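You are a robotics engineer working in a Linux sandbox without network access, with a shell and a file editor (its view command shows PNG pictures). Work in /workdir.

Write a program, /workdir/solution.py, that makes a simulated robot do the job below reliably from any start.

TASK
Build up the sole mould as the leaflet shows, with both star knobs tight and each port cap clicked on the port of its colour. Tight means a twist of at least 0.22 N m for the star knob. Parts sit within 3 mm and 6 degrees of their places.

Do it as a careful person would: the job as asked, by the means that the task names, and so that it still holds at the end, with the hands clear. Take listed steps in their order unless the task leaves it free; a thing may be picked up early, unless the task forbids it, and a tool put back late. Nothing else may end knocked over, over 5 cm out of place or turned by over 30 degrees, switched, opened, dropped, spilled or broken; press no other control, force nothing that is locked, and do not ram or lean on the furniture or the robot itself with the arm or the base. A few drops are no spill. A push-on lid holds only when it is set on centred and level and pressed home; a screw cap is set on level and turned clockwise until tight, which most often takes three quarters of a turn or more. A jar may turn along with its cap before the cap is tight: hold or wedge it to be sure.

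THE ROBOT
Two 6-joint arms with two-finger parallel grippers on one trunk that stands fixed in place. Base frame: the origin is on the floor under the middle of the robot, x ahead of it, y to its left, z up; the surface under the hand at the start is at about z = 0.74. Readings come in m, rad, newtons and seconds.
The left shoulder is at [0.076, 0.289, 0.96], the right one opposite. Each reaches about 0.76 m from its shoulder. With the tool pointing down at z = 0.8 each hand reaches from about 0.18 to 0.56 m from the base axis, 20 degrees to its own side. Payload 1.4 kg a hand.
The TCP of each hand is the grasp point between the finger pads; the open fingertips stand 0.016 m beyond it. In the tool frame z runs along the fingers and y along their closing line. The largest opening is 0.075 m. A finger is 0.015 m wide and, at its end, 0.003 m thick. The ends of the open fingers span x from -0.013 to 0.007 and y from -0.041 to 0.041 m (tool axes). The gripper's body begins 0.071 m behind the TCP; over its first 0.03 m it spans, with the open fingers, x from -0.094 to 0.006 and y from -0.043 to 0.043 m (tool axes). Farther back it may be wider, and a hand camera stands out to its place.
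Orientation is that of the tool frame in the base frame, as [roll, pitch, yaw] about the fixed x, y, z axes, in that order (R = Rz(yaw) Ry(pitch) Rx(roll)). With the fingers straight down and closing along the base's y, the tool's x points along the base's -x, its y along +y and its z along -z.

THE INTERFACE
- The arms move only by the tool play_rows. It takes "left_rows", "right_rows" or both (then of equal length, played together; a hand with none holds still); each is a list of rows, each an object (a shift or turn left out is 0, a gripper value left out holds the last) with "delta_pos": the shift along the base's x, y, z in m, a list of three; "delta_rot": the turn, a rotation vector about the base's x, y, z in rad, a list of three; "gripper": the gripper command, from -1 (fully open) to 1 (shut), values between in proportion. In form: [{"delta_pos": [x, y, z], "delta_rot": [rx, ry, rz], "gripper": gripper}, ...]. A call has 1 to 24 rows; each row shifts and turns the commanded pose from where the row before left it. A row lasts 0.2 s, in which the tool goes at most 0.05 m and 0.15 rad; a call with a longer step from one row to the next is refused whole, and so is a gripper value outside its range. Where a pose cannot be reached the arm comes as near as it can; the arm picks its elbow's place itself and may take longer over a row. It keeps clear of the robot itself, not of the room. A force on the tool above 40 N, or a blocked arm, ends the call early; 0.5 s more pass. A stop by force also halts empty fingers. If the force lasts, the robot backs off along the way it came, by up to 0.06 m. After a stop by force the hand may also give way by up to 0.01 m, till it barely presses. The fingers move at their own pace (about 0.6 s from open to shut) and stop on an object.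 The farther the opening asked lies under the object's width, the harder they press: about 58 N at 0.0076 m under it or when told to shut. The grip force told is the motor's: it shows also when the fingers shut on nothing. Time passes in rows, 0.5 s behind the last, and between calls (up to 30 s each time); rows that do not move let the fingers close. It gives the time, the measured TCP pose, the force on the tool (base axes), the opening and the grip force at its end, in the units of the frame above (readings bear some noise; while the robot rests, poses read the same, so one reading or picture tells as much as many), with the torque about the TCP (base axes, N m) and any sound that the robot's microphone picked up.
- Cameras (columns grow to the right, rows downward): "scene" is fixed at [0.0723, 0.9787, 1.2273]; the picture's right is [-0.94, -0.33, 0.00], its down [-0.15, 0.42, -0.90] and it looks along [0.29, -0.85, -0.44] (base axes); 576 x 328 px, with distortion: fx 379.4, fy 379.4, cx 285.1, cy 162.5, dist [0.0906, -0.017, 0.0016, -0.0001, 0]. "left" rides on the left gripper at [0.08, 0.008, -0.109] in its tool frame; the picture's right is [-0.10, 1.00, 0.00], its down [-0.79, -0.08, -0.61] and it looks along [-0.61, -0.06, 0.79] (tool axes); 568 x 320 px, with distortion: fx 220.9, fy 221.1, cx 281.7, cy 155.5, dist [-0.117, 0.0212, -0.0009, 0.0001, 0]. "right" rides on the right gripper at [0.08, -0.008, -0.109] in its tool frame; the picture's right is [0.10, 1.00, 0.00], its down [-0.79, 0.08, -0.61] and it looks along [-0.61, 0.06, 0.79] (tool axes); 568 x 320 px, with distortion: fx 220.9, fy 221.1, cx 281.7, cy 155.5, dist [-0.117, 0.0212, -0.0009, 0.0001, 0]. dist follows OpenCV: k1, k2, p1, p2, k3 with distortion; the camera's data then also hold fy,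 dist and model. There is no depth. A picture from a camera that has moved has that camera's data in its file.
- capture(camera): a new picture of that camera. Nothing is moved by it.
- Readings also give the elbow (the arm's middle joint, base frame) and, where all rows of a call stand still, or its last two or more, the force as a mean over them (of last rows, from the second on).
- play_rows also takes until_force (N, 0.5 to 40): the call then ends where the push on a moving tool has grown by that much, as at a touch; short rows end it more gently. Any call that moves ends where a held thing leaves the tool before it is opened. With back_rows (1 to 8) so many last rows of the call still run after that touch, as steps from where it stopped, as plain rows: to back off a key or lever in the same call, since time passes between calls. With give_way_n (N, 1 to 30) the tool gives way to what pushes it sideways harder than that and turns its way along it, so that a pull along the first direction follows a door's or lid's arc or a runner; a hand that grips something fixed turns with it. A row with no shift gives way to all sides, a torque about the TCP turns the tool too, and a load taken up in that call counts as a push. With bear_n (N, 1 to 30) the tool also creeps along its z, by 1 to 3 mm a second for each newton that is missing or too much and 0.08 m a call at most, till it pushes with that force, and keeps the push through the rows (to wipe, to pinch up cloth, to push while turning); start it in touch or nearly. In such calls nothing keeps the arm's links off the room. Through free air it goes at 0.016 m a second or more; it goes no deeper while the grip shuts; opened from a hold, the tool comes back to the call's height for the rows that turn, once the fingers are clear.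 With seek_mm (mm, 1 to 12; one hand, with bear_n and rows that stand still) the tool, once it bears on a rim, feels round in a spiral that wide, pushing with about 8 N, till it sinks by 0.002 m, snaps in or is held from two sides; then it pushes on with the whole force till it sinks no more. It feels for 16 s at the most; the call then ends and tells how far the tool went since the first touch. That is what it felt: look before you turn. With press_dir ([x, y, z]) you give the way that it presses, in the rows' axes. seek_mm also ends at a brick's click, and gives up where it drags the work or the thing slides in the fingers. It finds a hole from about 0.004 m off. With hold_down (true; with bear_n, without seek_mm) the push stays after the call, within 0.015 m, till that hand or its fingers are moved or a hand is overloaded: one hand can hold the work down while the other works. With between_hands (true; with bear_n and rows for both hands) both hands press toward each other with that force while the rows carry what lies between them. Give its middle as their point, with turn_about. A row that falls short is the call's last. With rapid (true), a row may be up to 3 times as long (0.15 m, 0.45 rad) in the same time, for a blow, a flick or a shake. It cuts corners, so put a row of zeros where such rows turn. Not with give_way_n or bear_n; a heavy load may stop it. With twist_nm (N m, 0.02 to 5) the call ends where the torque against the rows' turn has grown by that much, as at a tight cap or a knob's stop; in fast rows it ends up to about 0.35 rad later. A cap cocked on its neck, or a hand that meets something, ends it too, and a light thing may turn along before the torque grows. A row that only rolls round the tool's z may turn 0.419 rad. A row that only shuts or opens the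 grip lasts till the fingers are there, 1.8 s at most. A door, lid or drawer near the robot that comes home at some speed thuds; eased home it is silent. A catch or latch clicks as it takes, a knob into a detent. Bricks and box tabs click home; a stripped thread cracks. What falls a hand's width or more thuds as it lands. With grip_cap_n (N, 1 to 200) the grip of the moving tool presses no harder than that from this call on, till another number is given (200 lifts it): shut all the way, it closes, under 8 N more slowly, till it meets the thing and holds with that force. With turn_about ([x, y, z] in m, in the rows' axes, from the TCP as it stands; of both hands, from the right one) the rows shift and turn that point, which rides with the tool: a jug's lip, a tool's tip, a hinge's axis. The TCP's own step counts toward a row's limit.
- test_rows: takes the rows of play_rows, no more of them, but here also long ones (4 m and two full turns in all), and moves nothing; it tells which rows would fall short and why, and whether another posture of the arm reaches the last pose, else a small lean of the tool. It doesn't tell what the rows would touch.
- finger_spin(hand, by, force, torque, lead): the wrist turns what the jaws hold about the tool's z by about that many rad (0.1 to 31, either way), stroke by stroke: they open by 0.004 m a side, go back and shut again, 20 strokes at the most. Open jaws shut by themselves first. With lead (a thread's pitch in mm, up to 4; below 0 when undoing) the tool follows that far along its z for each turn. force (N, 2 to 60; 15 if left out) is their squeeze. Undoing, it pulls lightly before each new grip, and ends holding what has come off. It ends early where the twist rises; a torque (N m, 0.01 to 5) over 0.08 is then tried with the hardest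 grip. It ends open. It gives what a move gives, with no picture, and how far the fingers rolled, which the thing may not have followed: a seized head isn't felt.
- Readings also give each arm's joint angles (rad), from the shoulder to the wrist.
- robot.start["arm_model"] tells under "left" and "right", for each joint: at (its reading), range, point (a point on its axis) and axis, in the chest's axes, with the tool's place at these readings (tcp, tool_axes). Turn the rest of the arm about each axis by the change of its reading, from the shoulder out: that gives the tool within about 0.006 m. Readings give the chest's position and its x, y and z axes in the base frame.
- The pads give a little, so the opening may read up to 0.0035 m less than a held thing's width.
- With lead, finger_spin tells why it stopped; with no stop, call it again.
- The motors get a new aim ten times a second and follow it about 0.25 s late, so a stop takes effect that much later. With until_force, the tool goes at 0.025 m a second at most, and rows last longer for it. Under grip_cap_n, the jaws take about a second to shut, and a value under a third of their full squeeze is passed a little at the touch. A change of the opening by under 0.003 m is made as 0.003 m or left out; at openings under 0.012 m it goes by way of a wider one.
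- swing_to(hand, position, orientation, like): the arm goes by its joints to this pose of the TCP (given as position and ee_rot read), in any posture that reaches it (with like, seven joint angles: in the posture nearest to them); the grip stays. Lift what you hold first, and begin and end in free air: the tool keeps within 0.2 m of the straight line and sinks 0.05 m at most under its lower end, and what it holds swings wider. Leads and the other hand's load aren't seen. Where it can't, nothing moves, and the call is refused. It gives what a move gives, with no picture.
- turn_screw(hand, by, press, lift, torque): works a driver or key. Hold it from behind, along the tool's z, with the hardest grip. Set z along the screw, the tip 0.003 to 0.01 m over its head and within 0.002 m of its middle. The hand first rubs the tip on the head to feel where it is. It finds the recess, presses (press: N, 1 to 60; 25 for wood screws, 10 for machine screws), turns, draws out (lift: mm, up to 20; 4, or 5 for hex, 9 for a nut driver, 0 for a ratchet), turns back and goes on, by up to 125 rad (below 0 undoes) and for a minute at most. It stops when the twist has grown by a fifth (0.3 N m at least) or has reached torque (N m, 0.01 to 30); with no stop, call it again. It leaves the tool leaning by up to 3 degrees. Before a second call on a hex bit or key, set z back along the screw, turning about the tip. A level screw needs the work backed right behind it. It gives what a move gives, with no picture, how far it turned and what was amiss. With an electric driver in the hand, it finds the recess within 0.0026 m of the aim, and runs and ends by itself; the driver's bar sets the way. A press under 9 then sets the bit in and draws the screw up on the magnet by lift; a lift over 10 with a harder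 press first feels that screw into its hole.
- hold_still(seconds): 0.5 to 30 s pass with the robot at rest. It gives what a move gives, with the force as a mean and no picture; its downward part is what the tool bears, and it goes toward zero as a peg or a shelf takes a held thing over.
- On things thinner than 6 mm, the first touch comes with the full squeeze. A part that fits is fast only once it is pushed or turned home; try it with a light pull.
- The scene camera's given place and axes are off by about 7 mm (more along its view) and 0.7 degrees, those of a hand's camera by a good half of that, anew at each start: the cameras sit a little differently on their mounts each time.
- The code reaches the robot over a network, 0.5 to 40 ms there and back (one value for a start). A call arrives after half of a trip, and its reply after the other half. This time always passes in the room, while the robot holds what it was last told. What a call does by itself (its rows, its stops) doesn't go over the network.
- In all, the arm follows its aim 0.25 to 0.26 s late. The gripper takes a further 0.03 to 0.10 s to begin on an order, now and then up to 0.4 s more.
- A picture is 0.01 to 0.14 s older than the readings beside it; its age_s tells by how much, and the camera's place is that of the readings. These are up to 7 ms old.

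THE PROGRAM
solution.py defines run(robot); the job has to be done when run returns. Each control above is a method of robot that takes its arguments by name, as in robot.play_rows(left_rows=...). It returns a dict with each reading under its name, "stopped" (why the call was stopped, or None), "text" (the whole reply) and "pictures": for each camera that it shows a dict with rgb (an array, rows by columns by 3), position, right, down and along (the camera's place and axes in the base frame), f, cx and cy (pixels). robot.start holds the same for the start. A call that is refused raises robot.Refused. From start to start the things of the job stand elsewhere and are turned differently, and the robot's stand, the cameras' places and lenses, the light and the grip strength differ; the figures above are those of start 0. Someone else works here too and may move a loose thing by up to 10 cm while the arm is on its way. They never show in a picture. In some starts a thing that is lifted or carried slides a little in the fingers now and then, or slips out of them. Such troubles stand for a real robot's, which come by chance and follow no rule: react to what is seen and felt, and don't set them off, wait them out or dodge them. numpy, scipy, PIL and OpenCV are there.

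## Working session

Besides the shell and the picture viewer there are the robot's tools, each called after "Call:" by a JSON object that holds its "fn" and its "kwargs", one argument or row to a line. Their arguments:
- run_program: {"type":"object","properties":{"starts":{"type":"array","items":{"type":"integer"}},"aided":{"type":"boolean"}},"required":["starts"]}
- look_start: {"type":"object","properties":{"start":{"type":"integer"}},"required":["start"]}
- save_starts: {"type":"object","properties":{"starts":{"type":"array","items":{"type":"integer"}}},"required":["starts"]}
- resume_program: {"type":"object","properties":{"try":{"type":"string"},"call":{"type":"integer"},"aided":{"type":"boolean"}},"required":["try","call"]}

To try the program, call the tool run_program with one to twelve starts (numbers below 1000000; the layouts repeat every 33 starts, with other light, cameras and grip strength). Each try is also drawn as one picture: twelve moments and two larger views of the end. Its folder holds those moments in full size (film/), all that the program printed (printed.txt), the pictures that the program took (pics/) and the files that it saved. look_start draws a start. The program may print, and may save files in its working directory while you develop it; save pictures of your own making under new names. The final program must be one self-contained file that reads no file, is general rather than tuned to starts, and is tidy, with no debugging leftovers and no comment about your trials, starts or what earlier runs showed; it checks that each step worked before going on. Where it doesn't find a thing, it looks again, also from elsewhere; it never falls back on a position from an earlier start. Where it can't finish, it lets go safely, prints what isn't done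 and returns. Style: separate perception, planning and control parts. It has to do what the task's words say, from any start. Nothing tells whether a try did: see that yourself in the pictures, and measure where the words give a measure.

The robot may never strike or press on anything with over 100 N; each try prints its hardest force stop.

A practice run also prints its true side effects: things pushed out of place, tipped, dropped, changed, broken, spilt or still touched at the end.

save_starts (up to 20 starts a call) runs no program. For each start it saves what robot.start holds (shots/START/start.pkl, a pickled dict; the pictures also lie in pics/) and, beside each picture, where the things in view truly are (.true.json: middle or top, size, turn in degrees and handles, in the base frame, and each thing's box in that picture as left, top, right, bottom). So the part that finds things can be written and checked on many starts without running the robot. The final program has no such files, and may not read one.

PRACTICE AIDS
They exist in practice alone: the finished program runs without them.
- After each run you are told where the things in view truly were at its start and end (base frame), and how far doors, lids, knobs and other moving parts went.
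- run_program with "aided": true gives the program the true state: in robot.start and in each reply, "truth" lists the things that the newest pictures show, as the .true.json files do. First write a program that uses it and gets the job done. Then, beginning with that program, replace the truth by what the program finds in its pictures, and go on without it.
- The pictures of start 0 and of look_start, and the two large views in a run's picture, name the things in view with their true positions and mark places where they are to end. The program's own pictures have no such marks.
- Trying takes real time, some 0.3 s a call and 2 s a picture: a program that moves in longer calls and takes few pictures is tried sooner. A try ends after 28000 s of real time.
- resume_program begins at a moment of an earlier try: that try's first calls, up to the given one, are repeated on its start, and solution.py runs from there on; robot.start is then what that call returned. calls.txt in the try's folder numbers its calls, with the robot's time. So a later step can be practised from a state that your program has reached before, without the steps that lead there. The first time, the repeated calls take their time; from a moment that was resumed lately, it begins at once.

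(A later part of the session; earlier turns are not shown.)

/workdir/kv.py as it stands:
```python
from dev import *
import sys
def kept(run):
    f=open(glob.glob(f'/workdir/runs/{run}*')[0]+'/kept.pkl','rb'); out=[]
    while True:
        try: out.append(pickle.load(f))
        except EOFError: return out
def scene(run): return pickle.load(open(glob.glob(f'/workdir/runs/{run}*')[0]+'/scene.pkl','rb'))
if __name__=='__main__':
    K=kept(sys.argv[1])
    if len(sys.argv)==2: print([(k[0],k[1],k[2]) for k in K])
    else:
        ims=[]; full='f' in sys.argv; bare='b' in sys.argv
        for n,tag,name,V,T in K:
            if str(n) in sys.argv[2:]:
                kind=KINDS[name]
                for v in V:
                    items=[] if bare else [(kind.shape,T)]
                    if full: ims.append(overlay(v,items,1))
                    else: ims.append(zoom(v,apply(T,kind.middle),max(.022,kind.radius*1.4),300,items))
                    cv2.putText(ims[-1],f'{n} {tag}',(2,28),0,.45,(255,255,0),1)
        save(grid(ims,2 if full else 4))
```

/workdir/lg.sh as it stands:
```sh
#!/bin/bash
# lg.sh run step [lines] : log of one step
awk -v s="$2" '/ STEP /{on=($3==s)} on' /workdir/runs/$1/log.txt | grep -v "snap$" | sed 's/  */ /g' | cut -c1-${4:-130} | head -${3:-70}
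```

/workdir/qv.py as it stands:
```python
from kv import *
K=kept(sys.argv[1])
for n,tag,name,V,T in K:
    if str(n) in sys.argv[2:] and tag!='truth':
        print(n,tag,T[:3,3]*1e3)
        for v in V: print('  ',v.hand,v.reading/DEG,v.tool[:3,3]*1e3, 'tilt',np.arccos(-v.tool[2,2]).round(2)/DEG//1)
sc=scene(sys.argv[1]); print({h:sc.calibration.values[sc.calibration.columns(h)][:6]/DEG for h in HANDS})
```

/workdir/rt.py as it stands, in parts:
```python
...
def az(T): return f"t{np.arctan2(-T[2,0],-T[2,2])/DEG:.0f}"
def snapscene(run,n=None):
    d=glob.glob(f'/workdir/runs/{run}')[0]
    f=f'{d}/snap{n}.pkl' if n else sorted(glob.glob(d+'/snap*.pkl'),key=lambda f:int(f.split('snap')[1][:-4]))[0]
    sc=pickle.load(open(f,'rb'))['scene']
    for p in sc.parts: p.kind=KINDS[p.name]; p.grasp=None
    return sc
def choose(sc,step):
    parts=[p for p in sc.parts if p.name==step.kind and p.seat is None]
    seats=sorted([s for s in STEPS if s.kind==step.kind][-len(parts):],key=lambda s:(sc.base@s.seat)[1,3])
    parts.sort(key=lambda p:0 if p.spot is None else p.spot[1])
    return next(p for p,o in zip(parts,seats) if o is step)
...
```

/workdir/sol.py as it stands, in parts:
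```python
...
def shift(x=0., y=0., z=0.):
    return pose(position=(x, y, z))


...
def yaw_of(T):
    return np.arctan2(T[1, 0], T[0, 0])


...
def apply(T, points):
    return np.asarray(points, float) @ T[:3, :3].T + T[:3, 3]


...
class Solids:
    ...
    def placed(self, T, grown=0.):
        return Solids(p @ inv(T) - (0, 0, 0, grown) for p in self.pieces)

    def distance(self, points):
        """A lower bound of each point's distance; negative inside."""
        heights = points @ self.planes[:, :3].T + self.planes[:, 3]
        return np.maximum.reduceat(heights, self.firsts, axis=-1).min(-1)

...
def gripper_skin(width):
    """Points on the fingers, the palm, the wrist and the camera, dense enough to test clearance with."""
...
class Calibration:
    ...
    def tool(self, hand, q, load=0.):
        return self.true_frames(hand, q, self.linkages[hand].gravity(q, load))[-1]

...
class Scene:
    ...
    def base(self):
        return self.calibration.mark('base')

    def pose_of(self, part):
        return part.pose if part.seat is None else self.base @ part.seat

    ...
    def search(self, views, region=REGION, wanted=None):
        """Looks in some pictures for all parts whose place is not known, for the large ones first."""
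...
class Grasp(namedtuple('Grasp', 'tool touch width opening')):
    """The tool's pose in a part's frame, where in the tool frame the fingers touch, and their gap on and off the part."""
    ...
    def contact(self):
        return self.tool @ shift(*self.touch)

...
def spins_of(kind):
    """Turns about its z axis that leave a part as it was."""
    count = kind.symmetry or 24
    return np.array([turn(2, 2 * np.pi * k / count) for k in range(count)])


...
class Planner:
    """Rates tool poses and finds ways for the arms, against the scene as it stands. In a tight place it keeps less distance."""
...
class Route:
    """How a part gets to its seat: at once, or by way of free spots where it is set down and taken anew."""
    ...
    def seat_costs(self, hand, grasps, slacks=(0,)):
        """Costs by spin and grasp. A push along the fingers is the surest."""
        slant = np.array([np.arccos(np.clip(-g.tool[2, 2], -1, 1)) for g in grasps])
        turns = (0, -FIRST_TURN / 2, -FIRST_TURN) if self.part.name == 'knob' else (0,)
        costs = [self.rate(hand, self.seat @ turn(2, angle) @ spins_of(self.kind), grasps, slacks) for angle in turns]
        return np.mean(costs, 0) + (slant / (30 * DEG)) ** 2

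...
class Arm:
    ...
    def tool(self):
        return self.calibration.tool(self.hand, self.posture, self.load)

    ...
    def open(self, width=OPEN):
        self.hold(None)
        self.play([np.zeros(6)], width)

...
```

View /workdir/v/a.png

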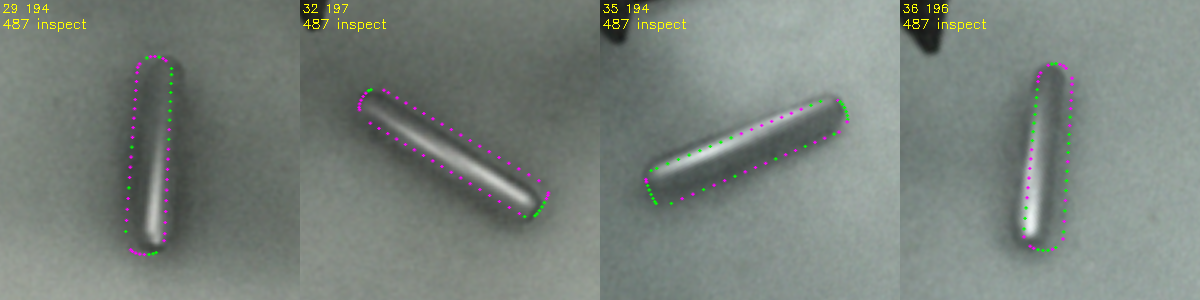

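```bash
cd /workdir; f(){ ./lg.sh $1 $2 400 125 | grep -v "true-est\|lower\|in hand 1 0\|at grasp\|width\|waited\|push\|over seat\|stir\|before" | head -${3:-40}; }; f 029_start11 16 45; f 029_start11 17 20
```

```text
[1191] STEP 16 red cap t 1554.2
[1200] inspect red cap ['0.80', '0.76'] paint 0.98 ends 0.2 lean 90 [-0.5 1.1 0.7]
[1205] inspect red cap ['0.75', '0.72'] paint 0.99 ends 0.6 lean 90 [-0.5 1.3 0.5]
[1208] inspect red cap ['0.71', '0.67'] paint 0.99 ends 1.4 lean 90 [-0.6 1.5 0.3]
[1208] red cap right tight False cost 11.1 tilt 15 touch [ 0. 0. 11.]
[1238] inspect red cap ['0.72', '0.12'] paint 0.98 ends 0.3 lean 90 [-1.9 8.5 -0.1]
[1241] inspect red cap ['0.72', '0.09'] paint 0.97 ends 1.0 lean 90 [-1.9 8.5 0.1]
[1241] red cap left tight False cost 7.4 tilt 30 touch [ 0. 0. 11.]
[1259] in hand 1 1.00 p0.43 e0.0 [ 0.2 -0. -0.2 0. 0.4 -0.1] base [0.1 0.2 0.3]
[1273] inspect red cap ['0.75', '0.17'] paint 0.98 ends 1.3 lean 0 [-5.2 -0.7 0.4]
[1273] red cap left tight False cost 0.8 tilt 7 touch [ 0. 0. 13.]
[1298] fitted False 10.8
[1321] pull 13.832860499205513 -2.9884659038817385 [0.6, -1.1, -1.0]
[1322] fitted False 2.9
[1334] fitted False 10.7
[1347] fitted False 11.1
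[1359] fitted False 10.9
[1382] pull 14.889328080707976 -4.3082361753428895 [0.5, 0.3, -0.8]
[1383] fitted False 2.9
[1408] pull 13.620965333441148 -2.7409203839118965 [-0.1, -0.5, -0.9]
[1409] fitted False 2.5
[1421] fitted False 10.9
[1433] fitted False 10.9
[1445] fitted False 11.1
[1457] fitted False 11.0
[1469] fitted False 10.8
[1473] in hand 1 1.00 p0.78 e0.5 [ 0. -0. -0. 0. 0.1 0. ] base [ 0. -0.4 0.1]
[1481] fitted False 11.0
[1491] fitted False 11.0
[1503] fitted False 11.1
[1514] fitted False 10.8
[1516] the red cap does not go in
[1534] inspect red cap ['0.58', '0.52'] paint 0.98 ends 1.6 lean 0 [ 1.2 0.3 -0.2]
[1534] red cap left tight False cost 0.8 tilt 7 touch [ 0. 0. 13.]
[1550] in hand 2 0.67 p0.98 e0.1 [ 0.4 0. 0.3 0.3 -3.6 0.1] base [0.2 0.3 0.2]
[1578] pull 9.48282237683673 -1.1191195472256983 [0.9, 1.4, -1.4]
[1579] fitted False 3.1
[1603] pull 10.662259978537758 -1.484453908364557 [1.8, 0.4, -0.9]
[1604] fitted False 2.2
[1616] fitted False 13.5
[1628] fitted False 13.0
[1640] fitted False 13.0
[1652] fitted False 12.9
[1664] fitted False 12.7
[1687] pull 16.300495490019994 -5.011074135042642 [-0.1, 0.2, -1.0]
[2155] STEP 17 blue cap t 2516.0
[2163] inspect blue cap ['0.89', '0.87'] paint 0.96 ends 0.3 lean 90 [0.3 1.5 0.6]
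[2168] inspect blue cap ['0.90', '0.89'] paint 0.96 ends 0.0 lean 90 [0.2 1.3 0.5]
[2172] inspect blue cap ['0.88', '0.89'] paint 0.97 ends 0.8 lean 90 [0.3 1.3 0.5]
[2172] blue cap right tight False cost 6.4 tilt 52 touch [ 0. 0. 13.]
[2186] in hand 1 1.00 p0.50 e0.8 [-1.6 -0.1 -0.3 0. 0.7 -0. ] base [ 0. 0.1 -0.2]
[2210] fitted True 0.1
[2222] on seat 2 0.65 paint 0.55 ends 1.2 height 0.3
[2223] TRUE blue cap [118.2 -56.2 12. ] z [ 0. 24.] tilt 0 yaw -33.0
[2225] END [] real 5540 cpu 110 MB 213
```

```bash
cd /workdir; sed -n '/^\[1284\]/,/^\[1322\]/p' runs/029_start11/log.txt | sed 's/  */ /g' | cut -c1-120 | head -40;  ./lg.sh 029_start11 16 4000 125 | grep  "fitted\|inspect\|tight" | awk '{printf "%s %s %s | ", $1,$3,$4}' | cut -c500-; echo; ./lg.sh 029_start11 16 4000 125 | tail -24; python kv.py 029_start11 1273 1288 1291 1293 1300 1302
```

```text
ap left | [1579] False 3.1 | [1604] False 2.2 | [1616] False 13.5 | [1628] False 13.0 | [1640] False 13.0 | [1652] False 12.9 | [1664] False 12.7 | [1688] False 2.1 | [1700] False 13.2 | [1712] False 13.0 | [1724] False 13.2 | [1736] False 13.3 | [1748] False 13.2 | [1760] False 13.0 | [1773] False 13.1 | [1785] False 13.0 | [1803] red cap | [1809] red cap | [1809] cap left | [1852] False 3.6 | [1875] False 2.9 | [1901] False 2.9 | [1925] False 3.0 | [1937] False 12.8 | [1961] False 3.4 | [1973] False 12.7 | [1984] False 12.6 | [1996] False 12.6 | [2007] False 12.7 | [2018] False 12.7 | [2029] False 12.4 | [2041] False 12.5 | [2052] False 12.6 | [2063] False 12.8 | [2075] False 12.3 | [2095] red cap | [2100] red cap | [2100] cap left | [2135] True 1.0 | 

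[2109] at grasp [ 0. 0. -0.2 -0.1 -0.1 0.1]
[2110] width 0.0167 0.0177
[2113] in hand 1 0.42 p0.97 e0.5 [-0. -0. -0.1 -0.1 0.5 -0. ] base None
[2113] true-est (tool axes) [-0.4 0.2 0.1] tilt 1 est 0.9
[2117] in hand 1 0.84 p0.97 e0.2 [-0. -0. -0.1 0.1 0.1 -0. ] base [ 0.3 0.3 -0.2]
[2117] true-est (tool axes) [ 0.2 -0.9 -0.5] tilt 1 est 0.5
[2120] in hand 1 0.21 p0.96 e0.5 [ 0. -0. -0. 0. -0. -0.] base [ 0.2 0.2 -0.4]
[2120] true-est (tool axes) [ 0.4 -0.3 -0.2] tilt 0 est 0.3
[2124] over seat [-0.3 0.5 1.5 0.2 0.2 -0. ]
[2125] lower 0 N [ 1.4 -1.5 13.9 -0.1 -0.2 -0.1] -5.9
[2126] lower 0 N [ 1.6 -1.2 13.7 -0.1 -0.2 -0.1] -7.5
[2127] lower 2 N [ 1.5 -1.3 13.6 -0.2 -0.2 -0.2] -9.6
[2128] lower 4 N [ 0.2 -0.1 4.2 0. -0.3 0.5] -2.0
[2129] lower 4 N [ 0.2 -0.1 1. -0.1 -0.3 0.3] -9.6
[2130] lower 4 N [ 0.2 -0.1 1. -0.1 -0.3 0.3] -9.8
[2131] push 6 False [-0.4, 0.1, 7.1] [ 0.3 -0.2 1.1 -0.1 -0.3 0.3]
[2132] push 10 False [0.6, -0.2, 11.3] [ 0.4 0.2 0.8 0. -0.4 0.2]
[2133] push 14 False [-0.7, -0.3, 15.5] [ 0.3 0.2 0.4 0.1 -0.4 0.1]
[2134] push 18 False [0.9, -0.3, 18.3] [ 0.1 0.2 0.2 0. -0.4 0. ]
[2135] push 22 True [1.3, -1.6, 18.9] [ 0.1 0.3 -1. 0.2 -0.3 0.1]
[2135] fitted True 1.0
[2146] on seat 2 0.57 paint 0.94 ends 1.4 height 0.2
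[2154] on seat 4 0.66 paint 0.98 ends 2.5 height 0.2
[2155] TRUE red cap [-117.7 -56.1 12. ] z [ 0. 24.] tilt 0 yaw -123.0
```

View /workdir/v/a.png

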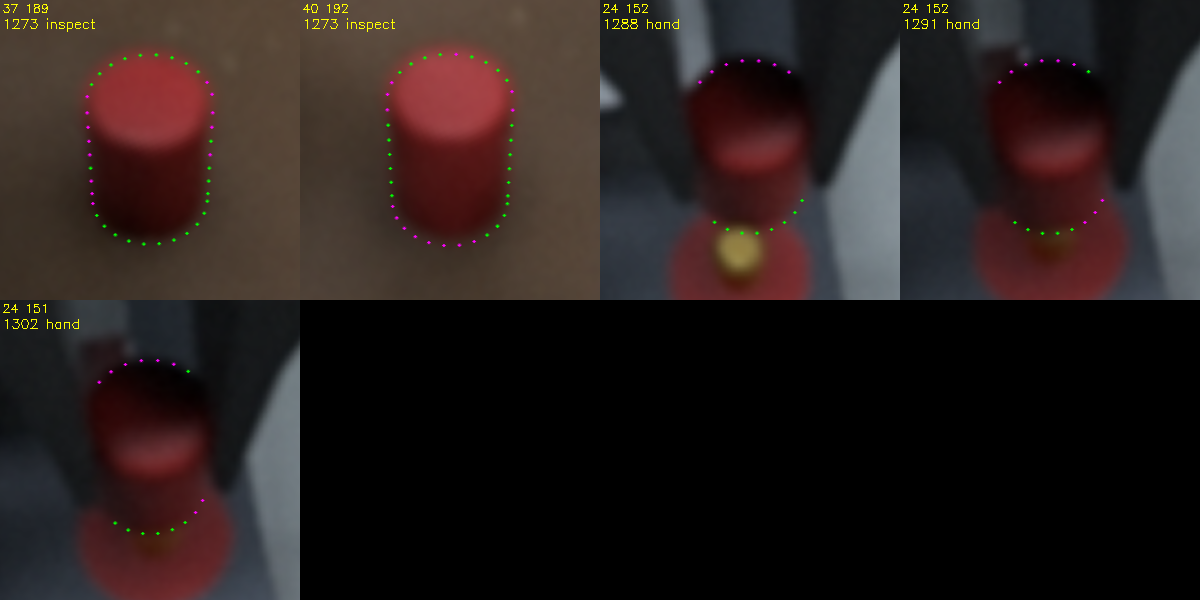

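```bash
cd /workdir; awk -F'[][]' '$2>=1302 && $2<=1322' runs/029_start11/log.txt | sed 's/  */ /g' | cut -c1-110;  awk -F'[][]' '$2>=1562 && $2<=1579' runs/029_start11/log.txt | sed 's/  */ /g' | cut -c1-110; python qv.py 029_start11 1302 1560 2120 2113 1283 1284 1285 | grep -v "^{"; python kv.py 029_start11 1302 2120 f b; grep -h "push" runs/029*/log.txt | grep True | awk '{printf "%s ",$3}'
```

```text
[1302] in hand 1 0.47 p0.77 e0.4 [-0.1 0. -0.1 -0.1 0.2 -0.1] base [-0.1 -0.3 0. ]
[1302] true-est (tool axes) [ 1.2 -0.5 -1.9] tilt 1 est 0.2
[1304] over seat [ 0.2 -0.3 3. -0.1 -0.2 -0. ]
[1305] lower 0 N [ 0. -0.4 10.8 0.1 -0. 0.1] -0.8
[1306] lower 0 N [ 0.2 -0.6 4.7 0.1 -0. 0.1] -0.7
[1307] lower 0 N [ 1.2 -0.6 3.2 0. -0.3 0.2] -5.4
[1308] lower 0 N [ 1. -0.8 3.3 0. -0.3 0.2] -6.2
[1309] lower 2 N [ 1.6 -0.4 2.9 0. -0.3 0.2] -7.8
[1310] lower 4 N [ 2.1 -0.2 2.9 0.2 -0.2 0.5] -10.0
[1311] push 6 False [-1.1, 0.2, 10.0] [ 2. -0.4 2.8 0.3 -0.4 0.4]
[1312] push 10 False [0.4, -0.7, 14.3] [ 2.5 0. 2.5 0.3 -0.5 0.5]
[1313] push 14 False [-3.0, 1.0, 18.0] [ 2.3 0.2 2. 0.6 -0.6 0.4]
[1314] push 18 False [-2.2, 0.1, 21.2] [ 2.8 0.6 1.7 0.6 -0.7 0.8]
[1315] push 22 False [-4.4, 0.3, 25.0] [ 3. 0.8 1. 0.8 -1. 0.7]
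[1316] push 26 False [-4.3, 0.3, 27.3] [ 3.1 1. 0.7 1. -1.1 0.6]
[1317] push 30 False [-5.6, 0.5, 30.8] [ 3. 1.5 0.1 1.2 -1.1 0.6]
[1318] push 34 False [-4.5, -0.6, 30.9] [ 3. 1.5 0.1 1.2 -1.1 0.6]
[1319] push 38 False [-4.3, 0.5, 30.7] [ 3. 1.5 0.1 1.2 -1.1 0.6]
[1321] pull 13.832860499205513 -2.9884659038817385 [0.6, -1.1, -1.0]
[1322] fitted False 2.9
[1562] lower 0 N [ 0.8 -0.9 11.4 -0.1 0. 0. ] -1.8
[1563] lower 0 N [ 0.7 -0.7 5.6 -0.1 0.1 -0. ] -0.8
[1564] lower 0 N [ 0.7 -1. 4.2 -0.1 0.1 -0. ] -5.1
[1565] lower 0 N [ 0.8 -1. 4.1 -0.1 0.1 -0. ] -6.4
[1566] lower 2 N [ 1.4 -0.9 3.7 -0. -0.1 0.2] -8.3
[1567] lower 4 N [ 1.5 -1. 3.1 0.4 -0.3 0.4] -10.5
[1568] push 6 False [1.2, -0.6, 10.1] [ 1.8 -0.7 3.2 0.2 -0.4 0.5]
[1569] push 10 False [-0.4, -0.3, 12.8] [ 2.1 -0.2 2.7 0.5 -0.6 0.5]
[1570] push 14 False [-2.7, 1.3, 17.2] [ 2.4 0.5 2.1 0.8 -0.6 0.8]
[1571] push 18 False [-2.2, -0.8, 20.3] [ 2.5 0.5 1.6 0.9 -0.8 0.8]
[1572] push 22 False [-1.7, -1.6, 24.6] [ 3.2 1. 1.5 1. -0.8 0.8]
[1573] push 26 False [-1.8, -0.3, 27.6] [ 3.2 1.2 1. 1.2 -1.1 1.1]
[1574] push 30 False [-1.6, -0.3, 30.1] [ 3.2 1.3 0.3 1.3 -1.3 1.1]
[1575] push 34 False [-3.7, -0.8, 34.5] [ 2.1 2.3 -1.6 1.7 -1.2 1.2]
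[1576] push 38 False [-4.1, 0.2, 33.6] [ 2. 2.3 -1.6 1.7 -1.2 1.2]
[1578] pull 9.48282237683673 -1.1191195472256983 [0.9, 1.4, -1.4]
[1579] fitted False 3.1
1285 hand [343.9   1.5 782. ]
   left [-47.6  57.2  59.2  69.   -0.5  -2.8] [344.3   1.1 811.1] tilt 8.0
1302 hand [228.4 145.5 784.4]
   left [-36.4  18.4 126.1  40.7   3.3 -28.3] [227.9 145.6 812.9] tilt 8.0
2113 hand [348.7   0.9 782.5]
   left [-50.7  47.2  75.3  55.1  -0.3  32.4] [348.9   0.6 812.6] tilt 0.0
2120 hand [228.  146.8 783.2]
   left [-36.6   9.9 134.6  32.9  -1.  -44.2] [228.  146.8 813.2] tilt 0.0
30 14 22 18 22 14 18 18 26 22 22 18 
```

View /workdir/v/a.png

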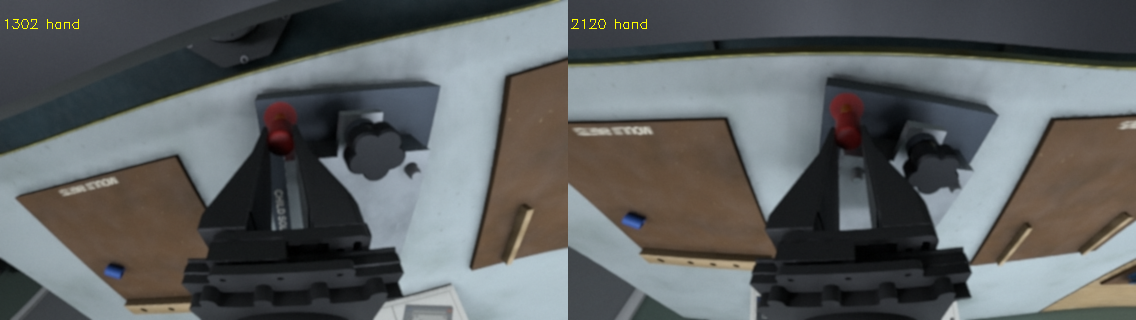

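```bash
cd /workdir; cat > b_.py <<'EOF'
from rt import *
import glob
for run in sorted(glob.glob('runs/029_start*')):
  run=run[5:]; sc=scene(run); K=kept(run)
  for p in sc.parts: p.kind=KINDS[p.name]
  last={}
  for n,tag,name,V,T in K:
    if tag=='hand' and name.endswith('cap') and (run.endswith('11') and n in (1302,1560,1840,2120)): last[(name,n)]=(V[0],T,n)
    elif tag=='hand' and name.endswith('cap') and not run.endswith('11'): last[(name,0)]=(V[0],T,n)
  for (name,_),(v,T,n) in last.items():
    port=apply(sc.base,(*np.array(PORTS[name[:-4]])*MM,0)); tool=shift(*(port-T[:3,3]))@v.tool
    P=apply(tool,gripper_skin(round(v.width,4))); out=[]
    for p in sc.parts:
        if p.seat is not None and not p.name.endswith('cap'):
            d=p.kind.shape.solids.placed(sc.pose_of(p)).distance(P); out.append((round(d.min()*1e3,1),p.name,apply(inv(tool),P[d.argmin()]).round(4)*1e3))
    print(run,name,n,'tcp z',round((tool[2,3]-port[2])*1e3),az(tool),'yaw',round(yaw_of(inv(sc.base)@tool)/DEG),*sorted(out,key=lambda o:o[0])[:2])
EOF
python b_.py | sed 's/np.float64//g; s/array//g'
```

```text
029_start10 red cap 1384 tcp z 20 t1 yaw 60 ((4.3), 'plate', ([  7.2,  17.8, -16. ])) ((6.0), 'outer ring', ([  7. ,  15.9, -10. ]))
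029_start10 blue cap 1480 tcp z 25 t-37 yaw 106 ((11.0), 'outer ring', ([  7. , -13.7,  -0. ])) ((11.0), 'plate', ([  7. , -13.7,  -0. ]))
029_start11 red cap 1302 tcp z 28 t-8 yaw 180 ((-1.0), 'pin', ([-33. ,  13.9, -16. ])) ((0.3), 'plate', ([-22.7,  12.2,  -5. ]))
029_start11 red cap 2120 tcp z 30 t0 yaw -165 ((3.2), 'plate', ([-22.7,  -8.3,  -5. ])) ((6.1), 'outer ring', ([-18.4, -10. ,   0. ]))
029_start12 red cap 1386 tcp z 17 t2 yaw 45 ((4.9), 'outer ring', ([  7. ,  16.1, -10. ])) ((4.9), 'plate', ([  7. ,  16.1, -10. ]))
029_start12 blue cap 1450 tcp z 28 t-38 yaw -164 ((11.6), 'outer ring', ([ 6.5, 11. , 15.7])) ((11.6), 'plate', ([ 6.5, 11. , 15.7]))
029_start13 red cap 1696 tcp z 21 t1 yaw 30 ((10.1), 'outer ring', ([ 7. , 14.9, -5. ])) ((10.1), 'plate', ([  7.2,  13. , -16. ]))
029_start13 blue cap 1789 tcp z 26 t-37 yaw 106 ((10.7), 'outer ring', ([  7. , -13.7,   0. ])) ((10.7), 'plate', ([  7. , -13.7,   0. ]))
029_start7 red cap 1324 tcp z 32 t-37 yaw 31 ((12.6), 'outer ring', ([ 6.5, 11.1, 15.7])) ((12.6), 'plate', ([ 6.5, 11.1, 15.7]))
029_start7 blue cap 1422 tcp z 27 t1 yaw -15 ((3.2), 'plate', ([-22.7,   8.2,  -5. ])) ((4.3), 'outer ring', ([-18.4,   8.3,   0. ]))
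029_start8 red cap 1502 tcp z 29 t-38 yaw 17 ((10.8), 'outer ring', ([ 6.5, 11.1, 15.7])) ((10.8), 'plate', ([ 6.5, 11.1, 15.7]))
029_start8 blue cap 1599 tcp z 24 t30 yaw -180 ((4.5), 'plate', ([  7.2,   8.5, -16. ])) ((7.7), 'outer ring', ([  7. ,   8.5, -10. ]))
```

```bash
cd /workdir; cat > b_.py <<'EOF'
from rt import *
sc=snapscene('029_start11',1191); K=kept('029_start11'); st=STEPS[16]; p=choose(sc,st)
for n,tag,name,V,T in K:
    if tag=='hand' and n in (1285,1288,1302):
        g=Grasp(inv(T)@V[0].tool,np.array([0,0,.013]),.0177,.0357); print(n,g.tool[:3,3]*1e3,az(g.tool),'contact',g.contact[:3,3]*1e3,'yaw in base',yaw_of(inv(sc.base)@T)/DEG)
        r=Route(Planner(sc,p),p,sc.base@st.seat)
        if n==1285:
          for sl in ((0,),(.002,),(.004,),(.008,)): print(sl,r.seat_costs('left',[g],sl)[:,0])
          print([round(yaw_of(inv(sc.base)@r.seat@S@g.tool)/DEG) for S in spins_of(p.kind)])
EOF
python b_.py
```

```text
1285 [ 0.4  0.1 29. ] t-8 contact [-1.4  0.1 16.2] yaw in base -37.11719474971968
(0,) [inf inf inf inf inf inf inf inf inf inf inf inf inf inf inf inf inf inf inf inf inf inf inf inf]
(0.002,) [inf inf inf inf inf inf inf inf inf inf inf inf inf inf inf inf inf inf inf inf inf inf inf inf]
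(0.004,) [inf inf inf inf inf inf inf inf inf inf inf inf inf inf inf inf inf inf inf inf inf inf inf inf]
(0.008,) [4.2 4.3 inf inf inf inf inf inf inf inf inf inf inf inf inf inf inf inf inf inf inf inf inf inf]
[-180, -165, -150, -135, -120, -105, -90, -75, -60, -45, -30, -15, 0, 15, 30, 45, 60, 75, 90, 105, 120, 135, 150, 165]
1288 [-0.1  0.1 28.8] t-8 contact [-1.9  0.1 16. ] yaw in base -0.24331341957765165
1302 [-0.7  0.  28.5] t-8 contact [-2.5 -0.  15.6] yaw in base -0.11326577989296811
```

```bash
cd /workdir; f(){ ./lg.sh $1 $2 400 118 | grep -v "lower\|at grasp\|width\|waited\|push\|over seat\|stir\|before" | awk '/true-est/{sub(/.*axes\)/,"   err"); print; next}{sub(/ base.*/,""); print}' | head -${3:-40}; }; f 029_start13 6 62 | awk '{if($1=="err") printf " %s",$0; else printf "\n%s",$0}' | cut -c1-150; f 029_start13 11 50 | grep -v "err\|in hand"
```

```text
[430] STEP 6 pin t 504.1
[437] inspect pin ['0.39', '0.86'] paint 0.98 ends 0.0 lean 0 [0.8 0.9 0. ]
[437] pin left tight False cost 0.9 tilt 15 touch [0. 0. 3.]
[451] in hand 1 0.57 p0.97 e0.0 [ 1.1 0.2 0.3 -0.9 -0.8 -1.1]    err [ 0.9 -0.9 0.9] tilt 0 est 1.3
[455] in hand 1 0.43 p0.97 e0.0 [ 0.1 -0.1 0. 0.1 0. 0.1]    err [-1.1 0.5 -0.3] tilt 1 est 0.6
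[463] in hand 2 SLID 0.71 p0.83 e0.0 [0.4 0. 2.6 0.6 6. 0.1]    err [-1.2 0.5 -2.6] tilt 1 est 5.6
[471] fitted False 12.7
[479] in hand 2 SLID 0.65 p0.68 e0.0 [ 0.4 0.1 1.5 -0.5 4. -0.1]    err [-0.9 -0.4 -4.1] tilt 6 est 3.8
[488] fitted False 11.6
[489] corrected
[497] in hand 2 0.31 p0.69 e0.0 [ 0.2 -0. 0.2 0. -0.6 0. ]    err [-2.8 -1.1 -2. ] tilt 10 est 1.0
[505] fitted False 13.7
[513] in hand 2 0.38 p0.72 e0.0 [-0.1 0. -0. -0.2 -0.5 -0. ]    err [-2. -0.3 -2.5] tilt 9 est 0.7
[521] fitted False 13.8
[529] in hand 2 0.25 p0.82 e0.0 [ 0.1 -0. 0. 0. 0.2 -0. ]    err [-1.8 -0.2 -2.4] tilt 9 est 0.6
[537] fitted False 13.6
[545] in hand 2 0.34 p0.67 e0.0 [ 0.2 -0.1 0.1 0. 0.6 -0. ]    err [-2.8 -0.5 -2.1] tilt 9 est 0.5
[550] fitted False 13.6
[554] in hand 1 0.25 p0.69 e0.0 [ 0.1 0. 0. -0. 0. -0. ]    err [-3.6 -0.8 -2.5] tilt 10 est 0.2
[562] fitted False 13.8
[571] in hand 2 0.24 p0.77 e0.0 [ 0.1 0. 0. -0. 0.4 -0. ]    err [-2.8 -0.5 -2.4] tilt 10 est 0.1
[579] fitted False 13.3
[587] in hand 2 0.35 p0.76 e0.0 [ 0.1 0.1 0.1 -0.3 0.3 -0.1]    err [-3.6 -0.9 -1.5] tilt 10 est 0.8
[595] fitted False 13.5
[603] in hand 2 0.26 p0.83 e0.0 [ 0.1 -0. 0. -0. 0.3 -0. ]    err [-3.6 -0.2 -1.8] tilt 11 est 0.3
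[611] fitted False 13.8
[616] in hand 1 0.24 p0.80 e0.0 [ 0. -0. 0. -0. -0. -0.]    err [-4.7 -0.4 -2.5] tilt 11 est 0.4
[624] fitted False 13.8
[628] in hand 1 0.24 p0.85 e0.0 [-0. 0. 0. -0. -0. 0.]    err [-4.2 -0.2 -2.2] tilt 11 est 0.6
[636] fitted False 13.5
[644] in hand 2 SLID 0.59 p0.98 e0.0 [ -4.5 -0.2 -2.9 0.3 -15.4 -0.1]    err [ 3. -0.4 0.4] tilt 11 est 15.6
[652] fitted False 14.1
[657] in hand 1 0.50 p0.96 e0.0 [-0.1 0.1 -0.1 -0.2 -0.4 -0.2]    err [ 1.9 -0.7 -0.3] tilt 5 est 0.3
[665] fitted False 13.6
[670] in hand 1 0.50 p0.96 e0.0 [ 0. -0. 0. 0. 0. 0.]    err [ 2.1 -0.1 -0.3] tilt 5 est 0.4
[677] fitted False 13.8
[681] in hand 1 0.57 p0.96 e0.0 [-0. 0. -0. -0. -0.2 -0.1]    err [ 2.3 -0.7 0.6] tilt 5 est 0.4
[689] fitted False 14.0
[691] the pin does not go in
[694] in hand 1 0.21 p0.96 e0.0 [-0.1 -0. -0.1 -0. 0.1 -0. ]    err [ 0.7 0.3 -0.8] tilt 5 est 0.2
[709] inspect pin ['0.77', '0.78'] paint 0.76 ends 0.0 lean 0 [-3. -2.7 -0.2]
[709] pin left tight False cost 0.0 tilt 0 touch [0. 0. 3.]
[721] in hand 1 0.64 p0.94 e0.0 [-0. 0. 0. 0.1 -0.9 0. ]
[971] STEP 11 sprue t 1094.7
[980] inspect sprue ['0.91', '0.91'] paint 0.99 ends 0.0 lean 0 [ 1.2 0.7 -0.2]
[980] sprue right tight False cost 3.7 tilt 30 touch [ 3. 0. 13.]
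[989] missed 0.0419
[991] the fingers missed the sprue
[999] inspect sprue ['0.95', '0.94'] paint 0.99 ends 0.0 lean 0 [-0.2 1.2 0.3]
[999] sprue right tight False cost 3.7 tilt 30 touch [ 3. 0. 13.]
[1015] the part has slipped out
[1041] inspect sprue ['0.83', '0.82'] paint 0.99 ends 0.0 lean 180 [-0.2 0.5 -0.4]
[1041] sprue right tight False cost 12.8 tilt 53 touch [ 0. 0. 13.]
[1070] inspect sprue ['0.56', '0.63'] paint 0.96 ends 0.0 lean 90 [ 2.3 0.2 -0. ]
[1070] sprue left tight False cost 5.7 tilt 52 touch [ 0. 0. 13.]
[1074] the sprue is no longer there
[1083] inspect sprue ['0.60', '0.61'] paint 0.98 ends 0.0 lean 89 [ 0.6 -0.4 -0.2]
[1083] sprue left tight False cost 5.7 tilt 52 touch [ 0. 0. 13.]
[1087] the sprue is no longer there
[1095] inspect sprue ['0.59', '0.55'] paint 0.97 ends 0.0 lean 90 [-0.7 1.4 -0.1]
[1095] sprue left tight False cost 5.7 tilt 53 touch [ 0. 0. 13.]
[1100] the sprue is no longer there
[1107] inspect sprue ['0.58', '0.61'] paint 0.95 ends 0.0 lean 90 [-0.2 -0.1 0.2]
[1107] sprue left tight False cost 5.8 tilt 53 touch [ 0. 0. 13.]
[1112] the sprue is no longer there
[1119] inspect sprue ['0.61', '0.61'] paint 0.97 ends 0.0 lean 90 [ 1.2 -1. -0. ]
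[1119] sprue left tight False cost 5.7 tilt 52 touch [ 0. 0. 13.]
[1152] fitted True 2.0
[1162] on seat 2 0.83 paint 0.98 ends 0.0 height -0.5
[1163] TRUE sprue [50. -1.1 35. ] z [24. 46.] tilt 0 yaw -199.0
```

```bash
cd /workdir; python - <<'EOF'
import glob,collections
D=collections.defaultdict(list)
for d in sorted(glob.glob('runs/029*')+glob.glob('runs/026*')):
    n=0
    for l in open(d+'/log.txt'):
        if ' STEP ' in l: kind=l.split()[3]
        if 'tight' in l and 'cost' in l: n=0
        if 'fitted' in l:
            n+=1
            if 'True' in l: D[kind].append(n)
        if 'does not go in' in l: D[kind].append(-n)
for k,v in D.items(): print(k,v)
EOF
grep -h "before" runs/029*/log.txt | awk '{print $3}' | sort -n | head -20 | tr '\n' ' '; python kv.py 029_start13 980 985 1070 1074 1083 1087
```

```text
heel [1, 1, 1, 1, 1, 1, 1, 1, 1, 1, 1, 1, 1, 1, 1, 1, 1]
waist [2, 2, 3, 3, 2, 2, 2, 2, 1, 1, 2, 1, 1, 1, 1, 1, 1]
toe [4, 3, 5, 5, 3, 6, 3, 4, 2, 1, 9, 1, 2, 1, 1, 4, 1]
vent [5, 4, 6, 7, 4, 7, 4, 5, 4, 2, 1, 1, 1, 1, 1, 2, 2]
pin [6, 8, 10, 11, 5, 6, 7, 8, 8, 9, 10, 11, 8, 9, 10, 12, 5, 6, 7, 8, 8, 9, 11, 12, 6, 7, 8, 9, 6, 7, 9, 1, 2, 1, 4, 1, 3, 1, 1, 1, 4, 1, 1, 1, 1, -16, 1, 1, 0, 1, 1, 1, 1, 1, 1, 2, 7, 2, 2, 1, 1, 1]
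outer [12, 23, 12, 13, 9, 14, 10, 1, 1, 1, 1, 1, 1, 1]
inner [13, 28, 13, 14, 11, 18, 12, 1, 1, 1, 1, 1, 1]
plate [14, 29, 14, 16, 12, 1, 1, 1, 1, 1, 1]
sprue [16, 14, 2, 1, 1, 1, 1, 1]
collar [17, 18, 15, 20, 1, 2, 1, 1, 1, 1, 1, 1, 1, 2, 1, 1]
knob [19, 20, 21, 22, 1, 1, 1, 1, 1, 1, 1, 1, 1, 1, 1, 1]
red [21, 24, 1, -16, -16, -16, 1, 1, 3, 1, 6]
blue [25, 1, 1, 1, 1, 1, 1]
0.09 0.39 0.42 0.43 0.45 0.46 0.49 0.50 0.51 0.53 0.55 0.55 0.56 0.56 0.56 0.58 0.58 0.58 0.59 0.60 
```

View /workdir/v/a.png

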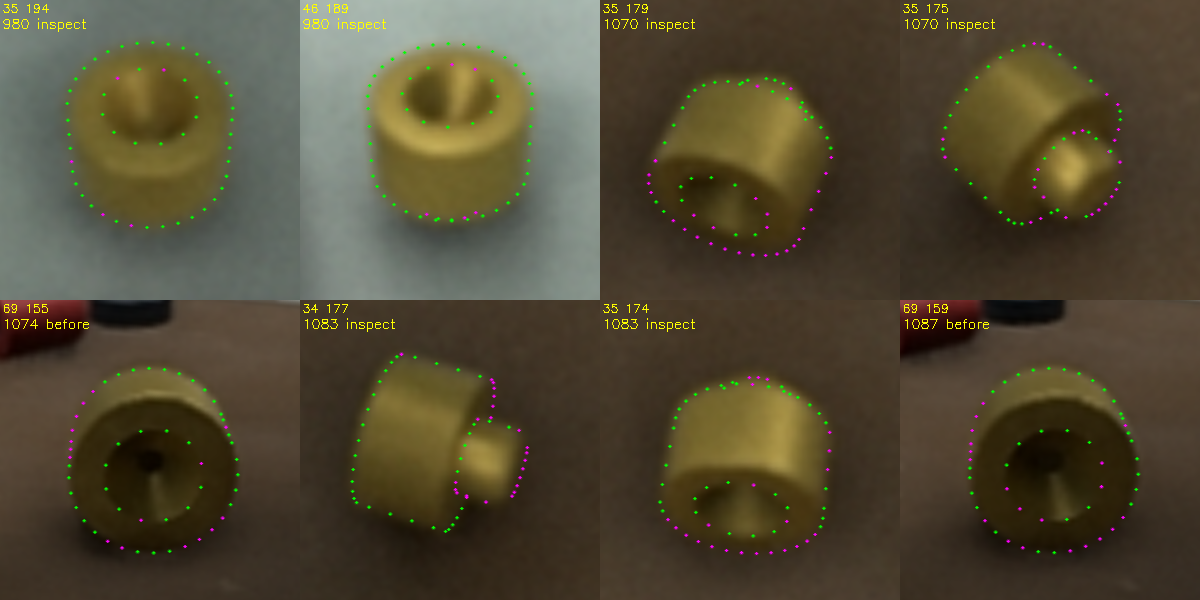

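```bash
cd /workdir; python - <<'EOF'
import glob,re
for d in sorted(glob.glob('runs/029*')):
    rows=[]
    for l in open(d+'/log.txt'):
        l=re.sub(' +',' ',l.strip())
        if ' STEP ' in l: kind=l.split()[3]
        if 'tight' in l and 'cost' in l: rows=[]; head=l
        if 'true-est' in l: e=l.split('axes)')[1]
        if 'in hand' in l: sh=l.split('in hand')[1].split('[')[0]
        if 'over seat' in l: o=l.split('seat')[1]; lows=[]
        if ' lower ' in l and 'o' in dir(): lows.append(re.search(r'\[([^\]]*)\] ',l[8:])[1].split()[:3])
        if 'fitted' in l:
            rows.append(f"   {sh} err{e} | {' '.join(lows[-1])} {l.split('fitted')[1]}")
            if 'True' in l and len(rows)>=4 and kind in('toe','pin'): print(d[5:],head); print('\n'.join(rows))
EOF
grep "^989 \|^988 " runs/029_start13/texts.txt | cut -c1-300
```

```text
029_start10 [566] pin right tight False cost 0.0 tilt 0 touch [0. 0. 3.]
    1 0.67 p0.81 e0.0  err [ 0.6 -0.7 -0.9] tilt 1 est 0.7 | -0.6 0.8 13.3  False 13.3
    1 0.80 p0.62 e0.0  err [ 0.8 0.1 -0.4] tilt 1 est 0.2 | 0.7 0.9 13.4  False 13.4
    1 0.93 p0.64 e0.0  err [ 1. 0. -0.6] tilt 0 est 0.4 | -0.1 0.4 13.2  False 13.2
    1 0.87 p0.63 e0.0  err [ 1.6 -0.1 -0.6] tilt 0 est 0.1 | -0. -0.1 -1.2  True -1.2
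029_start12 [248] toe left tight False cost 0.8 tilt 8 touch [ 0. 0. 13.]
    1 0.86 p0.82 e0.0  err [ 0.4 0.4 -1.1] tilt 1 est 0.6 | 0.9 0.3 10.8  False 10.8
    1 0.83 p0.82 e0.0  err [0.9 0.5 0. ] tilt 0 est 0.2 | 0.7 -0.6 10.7  False 10.7
    1 0.90 p0.77 e0.0  err [ 0.2 0.6 -0.1] tilt 0 est 0.3 | 2.2 0.5 10.7  False 10.7
    1 0.89 p0.83 e0.0  err [ 0.2 -0. -0.1] tilt 0 est 0.3 | -0.1 0.2 10.4  False 10.4
    1 0.89 p0.83 e0.0  err [-0.2 1. -0.9] tilt 0 est 0.2 | 2.4 -0.1 10.4  False 10.4
    1 0.95 p0.80 e0.0  err [ 0.1 0.4 -0.7] tilt 0 est 0.3 | 0.1 0.3 10.9  False 10.9
    1 0.89 p0.80 e0.0  err [0.3 1.6 0. ] tilt 0 est 0.1 | -0.1 0.4 7.8  False 7.8
    1 0.76 p0.68 e0.0  err [-0.3 0.3 1.3] tilt 0 est 0.5 | 1.3 0.4 12.5  False 12.5
    1 0.86 p0.79 e0.0  err [-0.2 0.6 1.2] tilt 1 est 0.5 | 1.5 0.7 0.2  True 0.2
029_start12 [481] pin left tight False cost 3.4 tilt 30 touch [0. 0. 8.]
    1 0.54 p0.10 e0.0  err [-0.3 -0.1 -1.6] tilt 0 est 0.2 | 1.4 0.5 13.9  False 13.9
    1 0.83 p0.13 e0.0  err [ 0.5 -0. -0.9] tilt 1 est 0.7 | 1.3 0.1 13.7  False 13.7
    1 0.62 p0.10 e0.0  err [ 0.7 -0.4 -1.1] tilt 1 est 0.3 | -0.1 0.8 13.8  False 13.8
    1 0.75 p0.18 e0.0  err [ 0.3 0.2 -1.1] tilt 1 est 0.1 | 0.1 0.2 -1.4  True -1.4
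029_start7 [468] pin right tight False cost 0.0 tilt 0 touch [0. 0. 3.]
    2 0.56 p0.32 e0.0  err [ 1.6 -0.3 -2.1] tilt 2 est 1.4 | 0.4 1. 12.6  False 12.6
    1 0.71 p0.44 e0.0  err [ 2. -0.7 -1.3] tilt 1 est 0.7 | -0.4 0.6 12.2  False 12.2
    1 0.75 p0.29 e0.0  err [ 2.4 -0.3 -1.8] tilt 0 est 0.2 | -0.4 0.9 12.5  False 12.5
    1 0.75 p0.36 e0.0  err [ 3.5 -0.9 -1.5] tilt 0 est 0.2 | 0.8 0.6 12.1  False 12.1
    1 0.69 p0.36 e0.0  err [ 2. -0. -1.2] tilt 0 est 0.4 | -0.1 -0.1 12.3  False 12.3
    1 0.76 p0.33 e0.0  err [ 3.1 -0.5 -1.9] tilt 0 est 0.3 | -0.7 0.6 12.1  False 12.1
    1 0.75 p0.35 e0.0  err [ 1.5 0. -2.2] tilt 1 est 0.5 | 1.2 0.2 -0.7  True -0.7
029_start8 [229] toe left tight False cost 0.7 tilt 0 touch [ 0. 0. 13.]
    1 0.96 p0.63 e0.0  err [ 2. 1. -1.] tilt 1 est 0.2 | 0.5 0.4 11.3  False 11.3
    1 0.94 p0.60 e0.0  err [ 1.9 1.1 -0.8] tilt 0 est 0.0 | -1.6 -0.7 10.4  False 10.4
    1 0.93 p0.54 e0.0  err [ 2.3 0.9 -0.2] tilt 1 est 0.3 | 1. -0.1 10.7  False 10.7
    1 0.94 p0.62 e0.0  err [ 1.5 1.4 -0.8] tilt 0 est 0.2 | -0.5 0.3 -1.  True -1.0
988 play_rows [('right_rows', 1)] None F[3.3, -0.1, -1.3] M[-0.04, -0.04, 0.02] w0.0419 | 
989 play_rows [('right_rows', 1)] None F[1.5, 0.6, -0.5] M[0.03, -0.01, -0.01] w0.0419 | 
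```

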